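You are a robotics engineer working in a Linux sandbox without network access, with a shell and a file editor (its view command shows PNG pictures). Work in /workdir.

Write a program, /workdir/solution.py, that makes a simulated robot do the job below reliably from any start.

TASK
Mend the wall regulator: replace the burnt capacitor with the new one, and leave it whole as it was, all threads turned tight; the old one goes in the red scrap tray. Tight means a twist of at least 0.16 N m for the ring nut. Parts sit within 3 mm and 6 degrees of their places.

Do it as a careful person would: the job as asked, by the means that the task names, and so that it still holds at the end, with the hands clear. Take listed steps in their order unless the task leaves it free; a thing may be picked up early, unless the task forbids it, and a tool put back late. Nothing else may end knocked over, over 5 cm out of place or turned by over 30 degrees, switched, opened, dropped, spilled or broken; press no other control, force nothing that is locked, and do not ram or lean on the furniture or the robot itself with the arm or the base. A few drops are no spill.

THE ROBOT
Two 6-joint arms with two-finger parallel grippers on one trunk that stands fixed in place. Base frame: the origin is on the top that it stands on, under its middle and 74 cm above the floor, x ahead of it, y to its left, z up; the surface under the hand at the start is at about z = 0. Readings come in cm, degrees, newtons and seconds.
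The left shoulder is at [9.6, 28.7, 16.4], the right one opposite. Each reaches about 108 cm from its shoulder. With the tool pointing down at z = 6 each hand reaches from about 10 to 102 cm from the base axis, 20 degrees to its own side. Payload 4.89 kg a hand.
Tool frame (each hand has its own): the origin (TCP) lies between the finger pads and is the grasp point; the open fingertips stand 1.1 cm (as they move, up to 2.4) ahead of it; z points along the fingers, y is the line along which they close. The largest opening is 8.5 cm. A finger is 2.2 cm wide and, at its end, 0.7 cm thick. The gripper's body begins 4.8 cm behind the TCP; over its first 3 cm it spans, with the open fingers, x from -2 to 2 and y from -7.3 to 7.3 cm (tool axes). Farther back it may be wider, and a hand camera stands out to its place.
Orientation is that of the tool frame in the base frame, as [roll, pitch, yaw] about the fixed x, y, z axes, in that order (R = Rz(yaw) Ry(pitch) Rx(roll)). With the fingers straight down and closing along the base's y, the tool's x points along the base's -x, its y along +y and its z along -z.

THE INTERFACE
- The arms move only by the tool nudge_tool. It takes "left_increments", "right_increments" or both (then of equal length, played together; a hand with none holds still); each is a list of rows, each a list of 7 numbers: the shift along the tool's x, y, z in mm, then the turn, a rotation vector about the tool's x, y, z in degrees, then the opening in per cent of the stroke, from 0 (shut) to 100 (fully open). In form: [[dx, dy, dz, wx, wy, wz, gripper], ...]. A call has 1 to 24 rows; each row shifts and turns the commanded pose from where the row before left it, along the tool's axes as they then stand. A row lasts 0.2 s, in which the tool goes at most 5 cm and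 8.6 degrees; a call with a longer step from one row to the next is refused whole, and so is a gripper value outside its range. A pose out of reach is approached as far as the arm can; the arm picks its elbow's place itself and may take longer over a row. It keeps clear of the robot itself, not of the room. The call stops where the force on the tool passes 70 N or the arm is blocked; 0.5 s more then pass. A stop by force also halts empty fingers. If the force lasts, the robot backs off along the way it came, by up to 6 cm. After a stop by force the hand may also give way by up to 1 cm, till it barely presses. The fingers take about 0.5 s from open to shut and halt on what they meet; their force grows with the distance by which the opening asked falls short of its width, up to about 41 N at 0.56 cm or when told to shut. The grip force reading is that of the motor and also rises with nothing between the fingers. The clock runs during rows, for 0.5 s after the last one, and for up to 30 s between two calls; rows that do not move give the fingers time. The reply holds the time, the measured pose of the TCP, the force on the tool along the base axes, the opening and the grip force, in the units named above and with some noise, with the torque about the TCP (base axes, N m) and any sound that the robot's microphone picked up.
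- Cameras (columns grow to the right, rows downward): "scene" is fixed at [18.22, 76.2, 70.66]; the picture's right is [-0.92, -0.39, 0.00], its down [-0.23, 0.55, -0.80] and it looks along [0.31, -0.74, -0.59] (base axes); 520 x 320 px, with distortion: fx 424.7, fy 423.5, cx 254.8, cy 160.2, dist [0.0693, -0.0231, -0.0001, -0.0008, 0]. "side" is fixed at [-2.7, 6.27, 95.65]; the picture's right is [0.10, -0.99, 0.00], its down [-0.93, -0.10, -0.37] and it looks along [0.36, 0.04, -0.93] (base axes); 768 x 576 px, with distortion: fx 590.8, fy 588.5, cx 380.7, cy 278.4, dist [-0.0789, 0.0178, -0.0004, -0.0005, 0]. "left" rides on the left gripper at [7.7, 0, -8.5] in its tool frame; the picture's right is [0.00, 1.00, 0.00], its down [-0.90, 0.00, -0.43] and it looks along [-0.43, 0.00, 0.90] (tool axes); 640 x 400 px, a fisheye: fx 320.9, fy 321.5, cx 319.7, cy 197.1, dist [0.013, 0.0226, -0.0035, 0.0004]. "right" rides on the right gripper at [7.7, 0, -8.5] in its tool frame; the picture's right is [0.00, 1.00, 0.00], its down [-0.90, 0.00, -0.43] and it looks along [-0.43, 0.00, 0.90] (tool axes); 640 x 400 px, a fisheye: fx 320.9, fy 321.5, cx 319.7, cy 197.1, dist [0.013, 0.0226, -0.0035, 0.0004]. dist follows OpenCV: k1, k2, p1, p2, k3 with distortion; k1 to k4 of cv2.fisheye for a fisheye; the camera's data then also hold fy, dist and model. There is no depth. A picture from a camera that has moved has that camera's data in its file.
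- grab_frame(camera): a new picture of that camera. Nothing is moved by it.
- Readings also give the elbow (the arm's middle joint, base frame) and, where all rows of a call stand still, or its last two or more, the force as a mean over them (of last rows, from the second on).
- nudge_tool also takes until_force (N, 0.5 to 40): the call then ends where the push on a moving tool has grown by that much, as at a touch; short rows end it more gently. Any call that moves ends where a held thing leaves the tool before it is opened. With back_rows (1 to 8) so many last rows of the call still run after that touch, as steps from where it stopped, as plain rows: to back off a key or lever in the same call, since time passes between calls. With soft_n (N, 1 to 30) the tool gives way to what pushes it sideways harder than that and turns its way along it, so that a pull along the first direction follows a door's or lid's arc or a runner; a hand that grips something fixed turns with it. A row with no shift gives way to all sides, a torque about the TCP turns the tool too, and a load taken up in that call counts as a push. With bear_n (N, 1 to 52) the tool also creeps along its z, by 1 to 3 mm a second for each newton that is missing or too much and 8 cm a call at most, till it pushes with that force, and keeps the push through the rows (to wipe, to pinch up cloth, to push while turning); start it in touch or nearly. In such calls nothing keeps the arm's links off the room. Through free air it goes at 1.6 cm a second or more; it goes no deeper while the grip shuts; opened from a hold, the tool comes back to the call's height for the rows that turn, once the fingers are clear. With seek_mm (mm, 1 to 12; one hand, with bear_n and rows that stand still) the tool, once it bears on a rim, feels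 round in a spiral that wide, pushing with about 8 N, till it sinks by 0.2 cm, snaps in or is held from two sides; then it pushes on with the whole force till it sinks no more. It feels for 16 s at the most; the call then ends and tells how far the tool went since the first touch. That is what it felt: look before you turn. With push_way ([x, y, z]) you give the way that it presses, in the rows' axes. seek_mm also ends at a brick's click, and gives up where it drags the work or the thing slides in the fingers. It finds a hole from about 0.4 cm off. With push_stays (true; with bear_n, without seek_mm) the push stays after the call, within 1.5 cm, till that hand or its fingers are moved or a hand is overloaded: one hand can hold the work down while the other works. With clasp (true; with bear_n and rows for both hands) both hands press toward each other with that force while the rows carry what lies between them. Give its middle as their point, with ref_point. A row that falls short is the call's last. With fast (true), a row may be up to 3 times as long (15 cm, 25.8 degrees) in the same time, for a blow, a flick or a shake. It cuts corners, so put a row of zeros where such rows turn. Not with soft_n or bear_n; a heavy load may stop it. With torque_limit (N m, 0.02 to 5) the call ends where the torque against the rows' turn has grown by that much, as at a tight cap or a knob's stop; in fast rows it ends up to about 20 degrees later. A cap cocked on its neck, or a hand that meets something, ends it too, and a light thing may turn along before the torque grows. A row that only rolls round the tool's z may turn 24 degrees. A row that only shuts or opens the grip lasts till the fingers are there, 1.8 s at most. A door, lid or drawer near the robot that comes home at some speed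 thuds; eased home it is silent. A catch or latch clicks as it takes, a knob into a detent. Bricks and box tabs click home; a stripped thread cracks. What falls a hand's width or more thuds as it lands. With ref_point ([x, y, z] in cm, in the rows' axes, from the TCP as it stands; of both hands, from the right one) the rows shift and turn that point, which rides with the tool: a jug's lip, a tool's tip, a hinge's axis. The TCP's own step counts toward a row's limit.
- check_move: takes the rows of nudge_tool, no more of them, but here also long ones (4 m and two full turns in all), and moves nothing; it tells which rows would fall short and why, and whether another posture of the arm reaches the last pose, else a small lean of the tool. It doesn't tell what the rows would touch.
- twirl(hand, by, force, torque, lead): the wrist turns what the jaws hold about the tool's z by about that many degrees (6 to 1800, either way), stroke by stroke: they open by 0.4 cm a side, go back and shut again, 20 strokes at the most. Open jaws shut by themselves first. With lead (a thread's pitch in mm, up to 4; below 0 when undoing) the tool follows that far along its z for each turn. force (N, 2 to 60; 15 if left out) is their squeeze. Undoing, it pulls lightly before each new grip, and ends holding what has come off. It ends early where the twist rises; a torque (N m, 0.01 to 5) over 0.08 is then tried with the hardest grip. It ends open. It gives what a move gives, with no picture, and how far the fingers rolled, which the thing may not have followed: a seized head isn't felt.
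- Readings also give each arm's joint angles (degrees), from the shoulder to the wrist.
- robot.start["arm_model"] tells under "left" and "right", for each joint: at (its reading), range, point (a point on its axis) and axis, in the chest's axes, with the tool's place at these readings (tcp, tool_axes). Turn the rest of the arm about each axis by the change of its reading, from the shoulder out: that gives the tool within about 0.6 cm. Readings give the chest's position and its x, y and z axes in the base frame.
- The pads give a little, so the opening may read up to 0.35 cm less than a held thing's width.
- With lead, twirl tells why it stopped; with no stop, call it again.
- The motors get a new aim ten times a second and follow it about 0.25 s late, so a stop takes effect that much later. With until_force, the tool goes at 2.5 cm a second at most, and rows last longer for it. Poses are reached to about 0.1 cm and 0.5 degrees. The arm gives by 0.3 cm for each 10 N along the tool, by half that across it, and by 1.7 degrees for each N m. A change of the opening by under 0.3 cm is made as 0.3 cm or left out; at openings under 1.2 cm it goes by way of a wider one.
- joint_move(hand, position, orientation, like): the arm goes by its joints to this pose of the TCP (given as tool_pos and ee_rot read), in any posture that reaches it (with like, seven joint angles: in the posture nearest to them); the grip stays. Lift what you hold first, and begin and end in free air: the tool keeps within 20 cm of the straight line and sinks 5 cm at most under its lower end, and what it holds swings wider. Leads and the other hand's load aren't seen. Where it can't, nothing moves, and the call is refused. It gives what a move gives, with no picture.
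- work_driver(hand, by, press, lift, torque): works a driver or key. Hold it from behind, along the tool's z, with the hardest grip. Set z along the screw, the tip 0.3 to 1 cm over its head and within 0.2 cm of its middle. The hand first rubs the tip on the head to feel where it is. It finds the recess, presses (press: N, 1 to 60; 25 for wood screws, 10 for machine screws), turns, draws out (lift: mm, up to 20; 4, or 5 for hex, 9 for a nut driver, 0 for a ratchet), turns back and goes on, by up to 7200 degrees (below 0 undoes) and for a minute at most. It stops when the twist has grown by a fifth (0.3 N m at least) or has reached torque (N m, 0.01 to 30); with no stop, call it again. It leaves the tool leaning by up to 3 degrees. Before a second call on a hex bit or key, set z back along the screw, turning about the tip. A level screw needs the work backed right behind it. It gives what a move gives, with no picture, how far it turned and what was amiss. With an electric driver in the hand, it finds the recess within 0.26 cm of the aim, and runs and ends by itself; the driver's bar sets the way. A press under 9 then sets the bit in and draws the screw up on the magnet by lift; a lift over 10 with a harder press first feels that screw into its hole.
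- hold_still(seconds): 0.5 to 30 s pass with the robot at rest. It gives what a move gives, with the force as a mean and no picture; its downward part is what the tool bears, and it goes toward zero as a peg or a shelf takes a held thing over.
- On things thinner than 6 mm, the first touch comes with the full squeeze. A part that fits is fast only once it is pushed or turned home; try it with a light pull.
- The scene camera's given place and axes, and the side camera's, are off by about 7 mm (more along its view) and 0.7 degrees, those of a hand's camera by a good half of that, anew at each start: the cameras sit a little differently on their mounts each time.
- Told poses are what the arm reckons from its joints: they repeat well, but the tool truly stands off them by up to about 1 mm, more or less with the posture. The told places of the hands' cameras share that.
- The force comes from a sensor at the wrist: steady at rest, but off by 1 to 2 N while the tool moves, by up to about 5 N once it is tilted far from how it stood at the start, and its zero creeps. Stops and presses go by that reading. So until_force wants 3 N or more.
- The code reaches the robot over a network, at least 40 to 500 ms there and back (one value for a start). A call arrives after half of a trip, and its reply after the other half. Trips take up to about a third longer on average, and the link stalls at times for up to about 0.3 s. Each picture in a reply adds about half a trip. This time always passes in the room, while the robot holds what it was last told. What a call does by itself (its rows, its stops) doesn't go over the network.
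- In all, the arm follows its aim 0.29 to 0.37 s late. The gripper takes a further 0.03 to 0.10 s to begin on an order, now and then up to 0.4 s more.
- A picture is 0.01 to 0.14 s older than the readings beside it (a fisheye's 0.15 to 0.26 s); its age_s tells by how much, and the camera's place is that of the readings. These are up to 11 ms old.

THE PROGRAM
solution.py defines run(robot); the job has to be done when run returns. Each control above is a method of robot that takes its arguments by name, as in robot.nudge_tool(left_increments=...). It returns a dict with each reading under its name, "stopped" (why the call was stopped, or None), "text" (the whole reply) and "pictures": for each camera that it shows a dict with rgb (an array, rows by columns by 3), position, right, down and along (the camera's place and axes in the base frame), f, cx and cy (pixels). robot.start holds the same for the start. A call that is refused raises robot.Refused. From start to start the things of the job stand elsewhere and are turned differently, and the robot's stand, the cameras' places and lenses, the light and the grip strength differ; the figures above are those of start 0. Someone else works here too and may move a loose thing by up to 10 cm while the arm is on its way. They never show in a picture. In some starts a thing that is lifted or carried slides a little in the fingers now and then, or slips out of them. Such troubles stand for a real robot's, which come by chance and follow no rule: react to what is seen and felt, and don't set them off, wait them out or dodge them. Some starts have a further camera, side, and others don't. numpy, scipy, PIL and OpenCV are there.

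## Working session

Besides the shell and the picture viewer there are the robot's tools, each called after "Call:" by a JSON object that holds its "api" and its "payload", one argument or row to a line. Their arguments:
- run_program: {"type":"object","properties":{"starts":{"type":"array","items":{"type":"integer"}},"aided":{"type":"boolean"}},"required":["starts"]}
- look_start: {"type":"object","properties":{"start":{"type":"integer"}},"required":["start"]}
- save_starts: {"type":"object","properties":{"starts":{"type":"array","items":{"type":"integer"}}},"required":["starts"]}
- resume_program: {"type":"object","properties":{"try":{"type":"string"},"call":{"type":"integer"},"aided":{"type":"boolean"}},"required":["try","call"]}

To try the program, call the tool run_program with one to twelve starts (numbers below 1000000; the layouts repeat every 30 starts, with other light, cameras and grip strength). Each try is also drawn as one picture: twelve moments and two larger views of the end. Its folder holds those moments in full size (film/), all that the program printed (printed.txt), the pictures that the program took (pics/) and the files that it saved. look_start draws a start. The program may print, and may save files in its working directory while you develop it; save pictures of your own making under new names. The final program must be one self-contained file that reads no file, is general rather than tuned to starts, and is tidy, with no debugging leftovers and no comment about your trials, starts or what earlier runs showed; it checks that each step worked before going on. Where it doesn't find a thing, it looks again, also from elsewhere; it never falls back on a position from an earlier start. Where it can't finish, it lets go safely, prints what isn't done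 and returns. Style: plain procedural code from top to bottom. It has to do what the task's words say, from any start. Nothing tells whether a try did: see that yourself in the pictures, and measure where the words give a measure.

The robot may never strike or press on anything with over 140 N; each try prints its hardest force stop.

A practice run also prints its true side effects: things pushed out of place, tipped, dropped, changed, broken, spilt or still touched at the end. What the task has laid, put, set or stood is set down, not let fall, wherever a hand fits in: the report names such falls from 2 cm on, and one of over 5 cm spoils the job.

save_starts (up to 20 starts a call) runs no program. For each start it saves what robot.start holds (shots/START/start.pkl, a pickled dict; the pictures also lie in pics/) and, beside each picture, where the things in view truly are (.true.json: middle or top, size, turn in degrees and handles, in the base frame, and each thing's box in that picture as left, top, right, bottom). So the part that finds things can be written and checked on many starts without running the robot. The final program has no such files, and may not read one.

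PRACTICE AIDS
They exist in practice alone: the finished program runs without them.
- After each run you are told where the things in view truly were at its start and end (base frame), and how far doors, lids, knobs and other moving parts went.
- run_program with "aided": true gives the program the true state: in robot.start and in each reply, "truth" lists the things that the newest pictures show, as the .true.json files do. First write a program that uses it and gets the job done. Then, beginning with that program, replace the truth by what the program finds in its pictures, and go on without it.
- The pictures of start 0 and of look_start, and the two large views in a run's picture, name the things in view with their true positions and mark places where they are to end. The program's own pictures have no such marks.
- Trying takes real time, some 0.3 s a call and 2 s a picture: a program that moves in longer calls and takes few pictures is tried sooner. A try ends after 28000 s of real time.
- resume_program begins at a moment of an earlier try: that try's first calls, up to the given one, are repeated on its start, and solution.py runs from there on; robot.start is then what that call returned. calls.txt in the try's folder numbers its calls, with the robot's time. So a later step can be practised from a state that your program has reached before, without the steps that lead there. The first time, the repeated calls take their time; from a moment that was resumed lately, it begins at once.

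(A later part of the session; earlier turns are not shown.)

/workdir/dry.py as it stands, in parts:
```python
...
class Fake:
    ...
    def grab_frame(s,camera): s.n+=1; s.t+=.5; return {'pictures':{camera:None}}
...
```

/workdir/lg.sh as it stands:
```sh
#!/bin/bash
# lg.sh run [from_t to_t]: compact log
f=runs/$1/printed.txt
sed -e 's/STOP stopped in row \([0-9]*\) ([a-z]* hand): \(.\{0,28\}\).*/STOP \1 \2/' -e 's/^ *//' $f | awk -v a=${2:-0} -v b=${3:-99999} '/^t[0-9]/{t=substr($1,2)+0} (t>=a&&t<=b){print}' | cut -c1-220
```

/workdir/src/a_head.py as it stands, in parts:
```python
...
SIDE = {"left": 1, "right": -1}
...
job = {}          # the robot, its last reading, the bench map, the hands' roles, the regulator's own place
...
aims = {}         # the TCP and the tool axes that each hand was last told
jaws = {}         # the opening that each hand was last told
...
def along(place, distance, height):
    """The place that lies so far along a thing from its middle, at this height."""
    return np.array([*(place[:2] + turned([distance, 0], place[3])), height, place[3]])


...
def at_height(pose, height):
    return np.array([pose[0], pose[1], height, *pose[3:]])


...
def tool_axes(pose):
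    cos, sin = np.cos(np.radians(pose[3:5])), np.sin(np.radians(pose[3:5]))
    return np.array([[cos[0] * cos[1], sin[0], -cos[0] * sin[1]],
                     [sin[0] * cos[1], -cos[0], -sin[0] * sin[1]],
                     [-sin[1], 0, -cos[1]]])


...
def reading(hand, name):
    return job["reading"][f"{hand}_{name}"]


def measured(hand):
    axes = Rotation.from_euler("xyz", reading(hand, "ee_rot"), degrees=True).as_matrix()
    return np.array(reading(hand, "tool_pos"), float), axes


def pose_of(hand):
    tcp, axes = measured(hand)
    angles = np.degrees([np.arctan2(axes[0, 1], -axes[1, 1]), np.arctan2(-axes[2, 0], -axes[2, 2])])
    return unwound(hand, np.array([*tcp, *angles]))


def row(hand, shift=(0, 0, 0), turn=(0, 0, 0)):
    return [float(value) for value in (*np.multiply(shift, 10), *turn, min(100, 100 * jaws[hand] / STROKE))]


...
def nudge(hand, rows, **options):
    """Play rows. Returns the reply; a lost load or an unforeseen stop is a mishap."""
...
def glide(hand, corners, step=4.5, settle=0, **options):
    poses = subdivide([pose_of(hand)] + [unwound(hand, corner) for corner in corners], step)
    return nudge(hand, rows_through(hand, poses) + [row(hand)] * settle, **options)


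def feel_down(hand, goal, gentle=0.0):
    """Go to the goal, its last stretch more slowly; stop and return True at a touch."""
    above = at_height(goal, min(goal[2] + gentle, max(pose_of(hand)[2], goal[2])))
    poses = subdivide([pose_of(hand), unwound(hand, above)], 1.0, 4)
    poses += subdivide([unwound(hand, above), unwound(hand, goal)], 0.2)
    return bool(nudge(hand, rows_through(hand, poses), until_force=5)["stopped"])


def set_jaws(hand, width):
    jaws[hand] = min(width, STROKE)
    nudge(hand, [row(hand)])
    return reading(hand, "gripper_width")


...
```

```bash
cd /workdir && cat > src/x_probe.py <<'EOF'

def run(robot):
    job.update(robot=robot, reading=robot.start, steadying="left", worker="right")
    jaws.update(left=0, right=0)
    aims.update({hand: measured(hand) for hand in SIDE})
    hand="right"
    def state():
        r=robot.grab_frame(camera="right"); T={t['name']:t for t in r.get('truth') or []}
        n=T.get('ring nut'); b=T.get('regulator base'); c=T['regulator cover']
        return f"T{reading(hand,'wrist_torque')[2]:.2f} n{n['yaw']-b['yaw']:.0f} w{reading(hand,'gripper_width')} c{c['centre']} {c['yaw']} {c['foot_top_z']} b{b['centre']} {b['yaw']}"
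    def show(tag): print(tag,state(),'Fl',reading('left','force'),'Tl',reading('left','wrist_torque'),np.round(pose_of('left'),2),flush=True)
    def twirl(by=150):
        r=robot.twirl(hand=hand,by=by,force=40,torque=0.3,lead=1.5); job['reading']=r; aims[hand]=measured(hand); jaws[hand]=3.9; print(r['text'].split('\n')[-3:]); show('twirled')
    def roll_back():
        d=pose_of(hand)[3]-320
        if abs(d)>5: n=int(abs(d)/24)+1; nudge(hand,[row(hand,turn=(0,0,d/n))]*n+[row(hand)])
    show('start')
    set_jaws(hand,3.9); roll_back()
    hold=pose_of('left')
    set_jaws('left',7.4); show('holder open')
    glide('left',[hold+[0,0,4.5,0,0]],step=2); set_jaws('left',0)
    top=np.array([*along(np.array([17,-1.9,0,-105]),-3.6,0)[:2],3.5])
    goal=np.array([0,0,0,hold[3],38]); goal[:3]=top-2.4*tool_axes(goal)[:,2]+[0,0,1.1*np.sin(np.radians(38))]
    glide('left',[at_height(goal,7.2)],step=2); print(feel_down('left',goal-[0,0,.5,0,0],gentle=1.0)); show('touch')
    way=(tool_axes(goal).T@[0,0,-1]).tolist()
    r=nudge('left',[row('left')]*6,bear_n=25,push_way=way,push_stays=True); print(r['text'][-200:]); show('pressing')
    twirl()
    roll_back()
    glide('left',[at_height(goal,7.2)],step=2); show('lifted'); set_jaws('left',7.4); glide('left',[at_height(hold,7.2)],step=2); feel_down('left',hold)
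    for k in range(3):
        set_jaws('left',0); show('holder shut')
        twirl(); roll_back()
        set_jaws('left',7.4); show('holder open')
EOF
cat src/a_head.py src/b_vision.py src/c_plan.py src/d_steps.py src/x_probe.py > solution.py
```

```text
(no output)
```

Call:
{"api": "resume_program", "payload": {
  "try": "022_start1",
  "call": 214,
  "aided": true
}}

```text
start 1: the program ran to its end; ended at 594 s after 41 calls; force stops 0; side effects: none; picture: runs/026_start1/film.png
truly, at the start (base frame, cm): regulator base middle [13.2, -0.1, 2.8], turned -7.0 degrees; new capacitor middle [32.5, -3.2, 1.1], turned 91.0 degrees; regulator cover middle [13.2, -0.1, 1.9], turned -7.0 degrees; ring nut middle [15.4, -0.4, 3.9], turned -7.0 degrees; speed knob middle [15.4, -0.4, 5.4], turned -7.0 degrees; red scrap tray top [35.3, 13.1, 0.4], turned 103.0 degrees; regulator leaflet middle [56.4, 18.3, 13.3], turned -78.0 degrees; scrap tray middle [35.3, 13.1, 1.3], turned 103.0 degrees
truly, at the end (base frame, cm): regulator base middle [17.0, -2.0, 2.8], turned -105.0 degrees; regulator cover middle [17.0, -2.0, 1.9], turned -105.0 degrees; ring nut middle [16.4, -4.1, 3.9], turned -62.0 degrees; speed knob middle [19.9, -13.7, 0.8], turned -60.0 degrees; burnt capacitor middle [35.4, 13.2, 1.5], turned 103.0 degrees; red scrap tray top [35.3, 13.1, 0.4], turned 103.0 degrees; scrap tray middle [35.3, 13.1, 1.3], turned 103.0 degrees; regulator leaflet middle [56.4, 18.3, 13.3], turned -78.0 degrees
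est position: [0.01, -0.01, 16.42]
chest axes: [[1.0, 0.0, 0.0002], [0.0, 1.0, 0.0], [-0.0002, 0.0, 1.0]]
pressing T0.01 n163 w3.84 c[17.0, -1.9, 1.9] -105.0 [0.4, 3.5] b[17.0, -1.9, 2.8] -105.0 Fl [-3.1, 4.4, 26.6] Tl [-0.2, 0.12, -0.07] [18.39  3.02  5.97 74.7  38.8 ]
['fingers rolled: 101.0', 'strokes: 3', 'stopped: the twist at the wrist rose to the torque asked for']
twirled T0.00 n54 w3.81 c[17.0, -2.0, 1.9] -105.0 [0.4, 3.5] b[17.0, -1.9, 2.8] -105.0 Fl [-0.4, 0.8, 25.3] Tl [-0.29, 0.0, 0.03] [18.44  2.98  5.96 74.71 38.6 ]
lifted T-0.01 n54 w3.81 c[17.1, -1.9, 1.9] -105.0 [0.4, 3.5] b[17.0, -1.9, 2.8] -105.0 Fl [0.5, 0.7, 0.1] Tl [-0.05, 0.01, -0.07] [18.22  2.96  6.43 74.8  37.4 ]
holder shut T-0.01 n54 w3.81 c[17.0, -2.0, 1.9] -105.0 [0.4, 3.5] b[17.0, -1.9, 2.8] -105.0 Fl [-1.0, 1.5, 4.9] Tl [-0.04, -0.07, 0.04] [17.99  1.67  2.75 74.78 37.9 ]
['fingers rolled: 0.0', 'strokes: 2', 'stopped: the twist at the wrist rose to the torque asked for']
twirled T-0.01 n44 w3.81 c[17.0, -2.0, 1.9] -105.0 [0.4, 3.5] b[17.0, -1.9, 2.8] -105.0 Fl [0.0, 1.7, 5.6] Tl [-0.06, -0.01, 0.05] [18.    1.69  2.74 74.82 38.  ]
holder open T0.00 n44 w3.81 c[17.0, -2.0, 1.9] -105.0 [0.4, 3.5] b[17.0, -1.9, 2.8] -105.0 Fl [-0.4, 1.6, 0.3] Tl [-0.14, -0.07, 0.04] [18.    1.69  2.74 74.82 38.  ]
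holder shut T0.00 n44 w3.81 c[17.0, -2.0, 1.9] -105.0 [0.4, 3.5] b[17.0, -2.0, 2.8] -105.0 Fl [-0.5, 1.4, 0.5] Tl [-0.12, -0.08, 0.02] [18.02  1.68  2.79 74.82 38.  ]
['fingers rolled: 0.0', 'strokes: 2', 'stopped: the twist at the wrist rose to the torque asked for']
twirled T-0.01 n44 w3.84 c[17.0, -2.0, 1.9] -105.0 [0.4, 3.5] b[17.0, -2.0, 2.8] -105.0 Fl [-0.7, 0.7, -0.3] Tl [-0.11, -0.08, 0.04] [18.02  1.69  2.79 74.82 38.  ]
holder open T0.01 n44 w3.84 c[17.0, -2.0, 1.9] -105.0 [0.4, 3.5] b[17.0, -2.0, 2.8] -105.0 Fl [-0.7, 1.5, -0.1] Tl [-0.16, -0.09, 0.06] [18.02  1.68  2.78 74.88 38.  ]
holder shut T0.00 n44 w3.84 c[17.0, -2.0, 1.9] -105.0 [0.4, 3.5] b[17.0, -2.0, 2.8] -105.0 Fl [-0.8, 1.6, 0.0] Tl [-0.2, -0.08, 0.07] [18.02  1.69  2.81 74.88 38.  ]
['fingers rolled: 5.0', 'strokes: 2', 'stopped: the twist at the wrist rose to the torque asked for']
twirled T0.00 n43 w3.84 c[17.0, -2.0, 1.9] -105.0 [0.4, 3.5] b[17.0, -2.0, 2.8] -105.0 Fl [-0.3, 0.6, 0.8] Tl [-0.03, -0.11, 0.07] [18.03  1.69  2.81 74.88 38.  ]
holder open T-0.01 n43 w3.84 c[17.0, -2.0, 1.9] -105.0 [0.4, 3.5] b[17.0, -2.0, 2.8] -105.0 Fl [-0.5, 1.2, 0.3] Tl [-0.08, -0.08, 0.04] [18.02  1.69  2.8  74.88 38.  ]
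```

```bash
cd /workdir && head -14 runs/026_start1/printed.txt
```

```text
start T0.02 n163 w2.61 c[17.0, -1.9, 2.0] -105.0 [0.4, 3.5] b[17.0, -1.9, 2.8] -105.0 Fl [0.6, 0.7, 0.5] Tl [-0.04, -0.11, 0.04] [17.96  1.67  2.69 74.78 38.2 ]
holder open T0.01 n163 w3.84 c[17.0, -1.9, 2.0] -105.0 [0.4, 3.5] b[17.0, -1.9, 2.8] -105.0 Fl [-0.7, 1.0, 0.3] Tl [-0.07, -0.11, 0.04] [17.95  1.67  2.68 74.78 38.2 ]
True
touch T0.01 n163 w3.84 c[17.0, -1.9, 2.0] -105.0 [0.4, 3.5] b[17.0, -1.9, 2.8] -105.0 Fl [0.6, 0.9, 1.5] Tl [-0.07, 0.01, -0.04] [18.34  2.98  6.05 74.78 38.2 ]
_elbow: [5.51, -41.52, 58.9]
left joints allow a turn about the tool's z of: [100.0, -240.0]
chest position: [0.01, -0.01, 16.42]
chest axes: [[1.0, 0.0, 0.0002], [0.0, 1.0, 0.0], [-0.0002, 0.0, 1.0]]
pressing T0.01 n163 w3.84 c[17.0, -1.9, 1.9] -105.0 [0.4, 3.5] b[17.0, -1.9, 2.8] -105.0 Fl [-3.1, 4.4, 26.6] Tl [-0.2, 0.12, -0.07] [18.39  3.02  5.97 74.7  38.8 ]
['fingers rolled: 101.0', 'strokes: 3', 'stopped: the twist at the wrist rose to the torque asked for']
twirled T0.00 n54 w3.81 c[17.0, -2.0, 1.9] -105.0 [0.4, 3.5] b[17.0, -1.9, 2.8] -105.0 Fl [-0.4, 0.8, 25.3] Tl [-0.29, 0.0, 0.03] [18.44  2.98  5.96 74.71 38.6 ]
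lifted T-0.01 n54 w3.81 c[17.1, -1.9, 1.9] -105.0 [0.4, 3.5] b[17.0, -1.9, 2.8] -105.0 Fl [0.5, 0.7, 0.1] Tl [-0.05, 0.01, -0.07] [18.22  2.96  6.43 74.8  37.4 ]
holder shut T-0.01 n54 w3.81 c[17.0, -2.0, 1.9] -105.0 [0.4, 3.5] b[17.0, -1.9, 2.8] -105.0 Fl [-1.0, 1.5, 4.9] Tl [-0.04, -0.07, 0.04] [17.99  1.67  2.75 74.78 37.9 ]
['fingers rolled: 0.0', 'strokes: 2', 'stopped: the twist at the wrist rose to the torque asked for']
```

```bash
cd /workdir && ./lg.sh 022_start29 | grep -B7 -A1 "slipped" | cut -c1-200; grep -h "left the tool" runs/022_start29/printed.txt | cut -c150-400;  ./lg.sh 022_start16 | grep -A9 "seen 15\|seen 17\|seen 22" | cut -c1-175
```

```text
t268 r glide<view_from<look n8 [31.72, 14.26, 10.47, 310.0, -0.1] F [0.3, 0.5, 0.1] Tz -0.01 w 8.53 0.1  
seen 14 new capacitor [33.3 12.3  0.  40. ] 0
t271 r glide<travel<close_on n2 [33.28, 12.29, 10.43, 310.0, -0.1] F [0.2, 0.4, -0.1] Tz -0.01 w 3.57 0.0  
t275 r feel_down<close_on<take n7 [33.31, 12.29, 3.56, 310.0, -0.2] F [0.3, 0.0, -0.1] Tz 0.01 w 3.57 0.2  
t276 r set_jaws<close_on<take n1 [33.31, 12.29, 3.57, 310.0, -0.2] F [0.2, -0.1, 0.3] Tz 0.02 w 1.59 47.0  
t278 r glide<carry<insert n1 [33.29, 12.29, 4.48, 310.0, -0.2] F [0.0, 0.1, -0.6] Tz -0.02 w 1.59 46.9  
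t280 r glide<carry<insert n18 [32.14, 10.05, 4.58, 285.4, 0.1] F [0.1, 1.7, 3.1] Tz 0.0 w 0.0 37.6 STOP 4 the held thing left the tool
seat the new capacitor: the new capacitor slipped out of the right hand
t281 r set_jaws<let_go<recover n1 [32.14, 10.03, 4.61, 285.4, -0.0] F [-0.1, 0.4, 1.5] Tz -0.01 w 1.59 0.2  
--
t395 r glide<view_from<look n6 [34.59, -8.59, 10.49, 277.4, 0.0] F [-0.3, 0.4, 0.0] Tz 0.0 w 8.53 0.1  
seen 21 nut [ 35. -11.   0. -60.] 0
t397 r glide<travel<close_on n2 [34.94, -10.96, 10.49, 270.2, 0.1] F [0.2, 0.0, 0.1] Tz 0.01 w 4.64 0.0  
t402 r feel_down<close_on<take n8 [34.99, -11.03, 2.67, 270.2, -0.0] F [0.6, -0.2, 0.2] Tz 0.01 w 4.64 0.1  
t403 r set_jaws<close_on<take n1 [34.99, -11.03, 2.67, 270.2, -0.0] F [0.6, -0.3, 0.3] Tz 0.0 w 2.61 46.8  
t405 r glide<carry<insert n1 [34.99, -11.12, 3.66, 270.2, -0.0] F [0.2, 0.1, -1.0] Tz -0.01 w 2.61 47.3  
t408 r glide<carry<insert n14 [31.88, -7.77, 9.06, 309.0, -0.2] F [0.8, -0.3, -0.1] Tz 0.0 w 0.0 34.7 STOP 8 the held thing left the tool
tighten the ring nut: the nut slipped out of the right hand
t409 r set_jaws<let_go<recover n1 [31.88, -7.76, 9.06, 309.0, -0.2] F [0.6, -0.2, -0.1] Tz 0.01 w 1.59 0.1  
 thing left the tool; the commanded pose is now the 
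eld thing left the tool; the commanded pose is now the 
seen 15 new capacitor [ 30.5   3.8   0.  170. ] 0
t265 r glide<travel<close_on n1 [30.45, 3.84, 10.5, 260.1, -0.0] F [0.1, 0.0, 0.2] Tz 0.02 w 3.64 0.1  
t269 r feel_down<close_on<take n8 [30.57, 3.87, 3.53, 260.1, -0.0] F [0.1, 0.1, 0.0] Tz -0.01 w 3.64 0.1  
t270 r set_jaws<close_on<take n1 [30.57, 3.87, 3.53, 260.1, -0.0] F [0.4, -0.5, 0.5] Tz 0.0 w 1.6 40.1  
t274 r glide<carry<insert n5 [30.56, 3.85, 9.84, 260.1, -0.0] F [0.7, -0.5, -0.4] Tz -0.01 w 1.6 39.8  
t277 r glide<carry<insert n11 [29.59, 16.51, 9.91, 344.9, -0.3] F [0.6, 0.0, 0.1] Tz 0.01 w 1.6 40.5  
t281 r feel_down<insert<seat_new_capacitor n15 [29.56, 16.59, 4.79, 345.2, -0.0] F [0.7, -0.1, 0.3] Tz 0.0 w 1.6 40.3 STOP 14 the force on the tool change
t299 r insert<seat_new_capacitor<run n3 [29.55, 16.55, 4.31, 345.6, -0.1] F [2.8, 1.7, 6.9] Tz -0.04 w 1.6 39.9  ['the right tool went since the first touch: [-0.01, -0.07, 0.
t300 r set_jaws<let_go<seat n1 [29.53, 16.54, 4.3, 345.6, -0.1] F [0.7, -0.2, 0.7] Tz -0.01 w 2.56 0.0  
t302 r glide<let_go<seat n4 [29.46, 16.44, 10.13, 345.1, 0.1] F [0.6, -0.3, -0.2] Tz -0.02 w 2.56 0.1  
--
seen 17 cover [  36.5   -0.5    0.  -105. ] 0
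t322 r glide<travel<close_on n2 [36.43, -0.48, 10.48, 255.0, -0.0] F [0.7, -0.4, 0.1] Tz 0.01 w 7.92 0.1  
t326 r feel_down<close_on<take n8 [36.49, -0.52, 3.45, 255.0, -0.0] F [0.2, 0.2, -0.1] Tz 0.0 w 7.92 0.2  
t328 r set_jaws<close_on<take n1 [36.49, -0.52, 3.48, 255.0, -0.0] F [0.5, -0.1, -0.2] Tz 0.0 w 5.88 39.4  
t329 r glide<carry<insert n1 [36.49, -0.49, 4.43, 255.0, -0.0] F [0.1, -0.6, -0.5] Tz -0.02 w 5.88 39.5  
t333 r glide<carry<insert n14 [29.02, 14.53, 9.83, 255.0, -0.0] F [0.4, -0.5, -0.7] Tz 0.01 w 5.88 40.1  
t337 r feel_down<insert<put_cover_on n17 [29.03, 14.52, 3.88, 255.0, -0.0] F [0.5, -0.3, 1.0] Tz 0.02 w 5.88 39.5 STOP 17 the force on the tool change
t339 r set_jaws<let_go<seat n1 [29.03, 14.52, 3.88, 255.0, -0.0] F [0.2, -0.6, 0.4] Tz 0.01 w 6.88 0.0  
t340 r glide<let_go<seat n4 [29.04, 14.5, 10.54, 255.0, 0.1] F [0.3, 0.1, -0.1] Tz 0.0 w 6.88 0.1  
t342 r set_jaws<press<check_seated n1 [29.04, 14.5, 10.54, 255.0, -0.0] F [0.3, -0.1, -0.3] Tz 0.0 w 0.0 29.1  
--
seen 22 knob [  23.     4.2    0.  -105. ] 0
t501 r glide<travel<close_on n1 [23.05, 4.18, 10.56, 255.3, 0.2] F [0.2, -0.2, -0.2] Tz 0.01 w 5.04 0.1  
t505 r feel_down<close_on<take n8 [22.96, 4.15, 2.66, 255.4, 0.1] F [0.5, 0.4, 0.2] Tz 0.0 w 5.04 0.1  
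t507 r set_jaws<close_on<take n1 [22.97, 4.15, 2.67, 255.0, 0.1] F [0.1, -0.1, 0.3] Tz -0.01 w 3.0 39.5  
t508 r glide<carry<insert n1 [22.97, 4.16, 3.64, 255.0, 0.1] F [0.3, -0.4, -0.1] Tz -0.03 w 3.0 39.8  
t511 r glide<carry<insert n9 [28.29, 12.38, 9.08, 254.0, -0.1] F [0.2, 0.4, 0.2] Tz -0.03 w 3.0 39.5  
t514 r feel_down<insert<push_knob_on n12 [28.29, 12.39, 7.39, 254.0, -0.0] F [0.5, 0.2, 0.9] Tz 0.0 w 3.0 40.0 STOP 12 the force on the tool change
t515 r set_jaws<let_go<seat n1 [28.28, 12.38, 7.38, 254.0, -0.0] F [0.4, 0.1, -0.1] Tz 0.0 w 4.0 0.0  
t517 r glide<let_go<seat n2 [28.3, 12.39, 10.48, 254.0, -0.0] F [0.2, -0.3, -0.5] Tz -0.03 w 4.0 0.1  
t519 r glide<view_from<look n5 [29.54, 16.85, 10.47, 254.0, -0.1] F [0.5, -0.9, 0.4] Tz -0.01 w 8.52 0.1  
```

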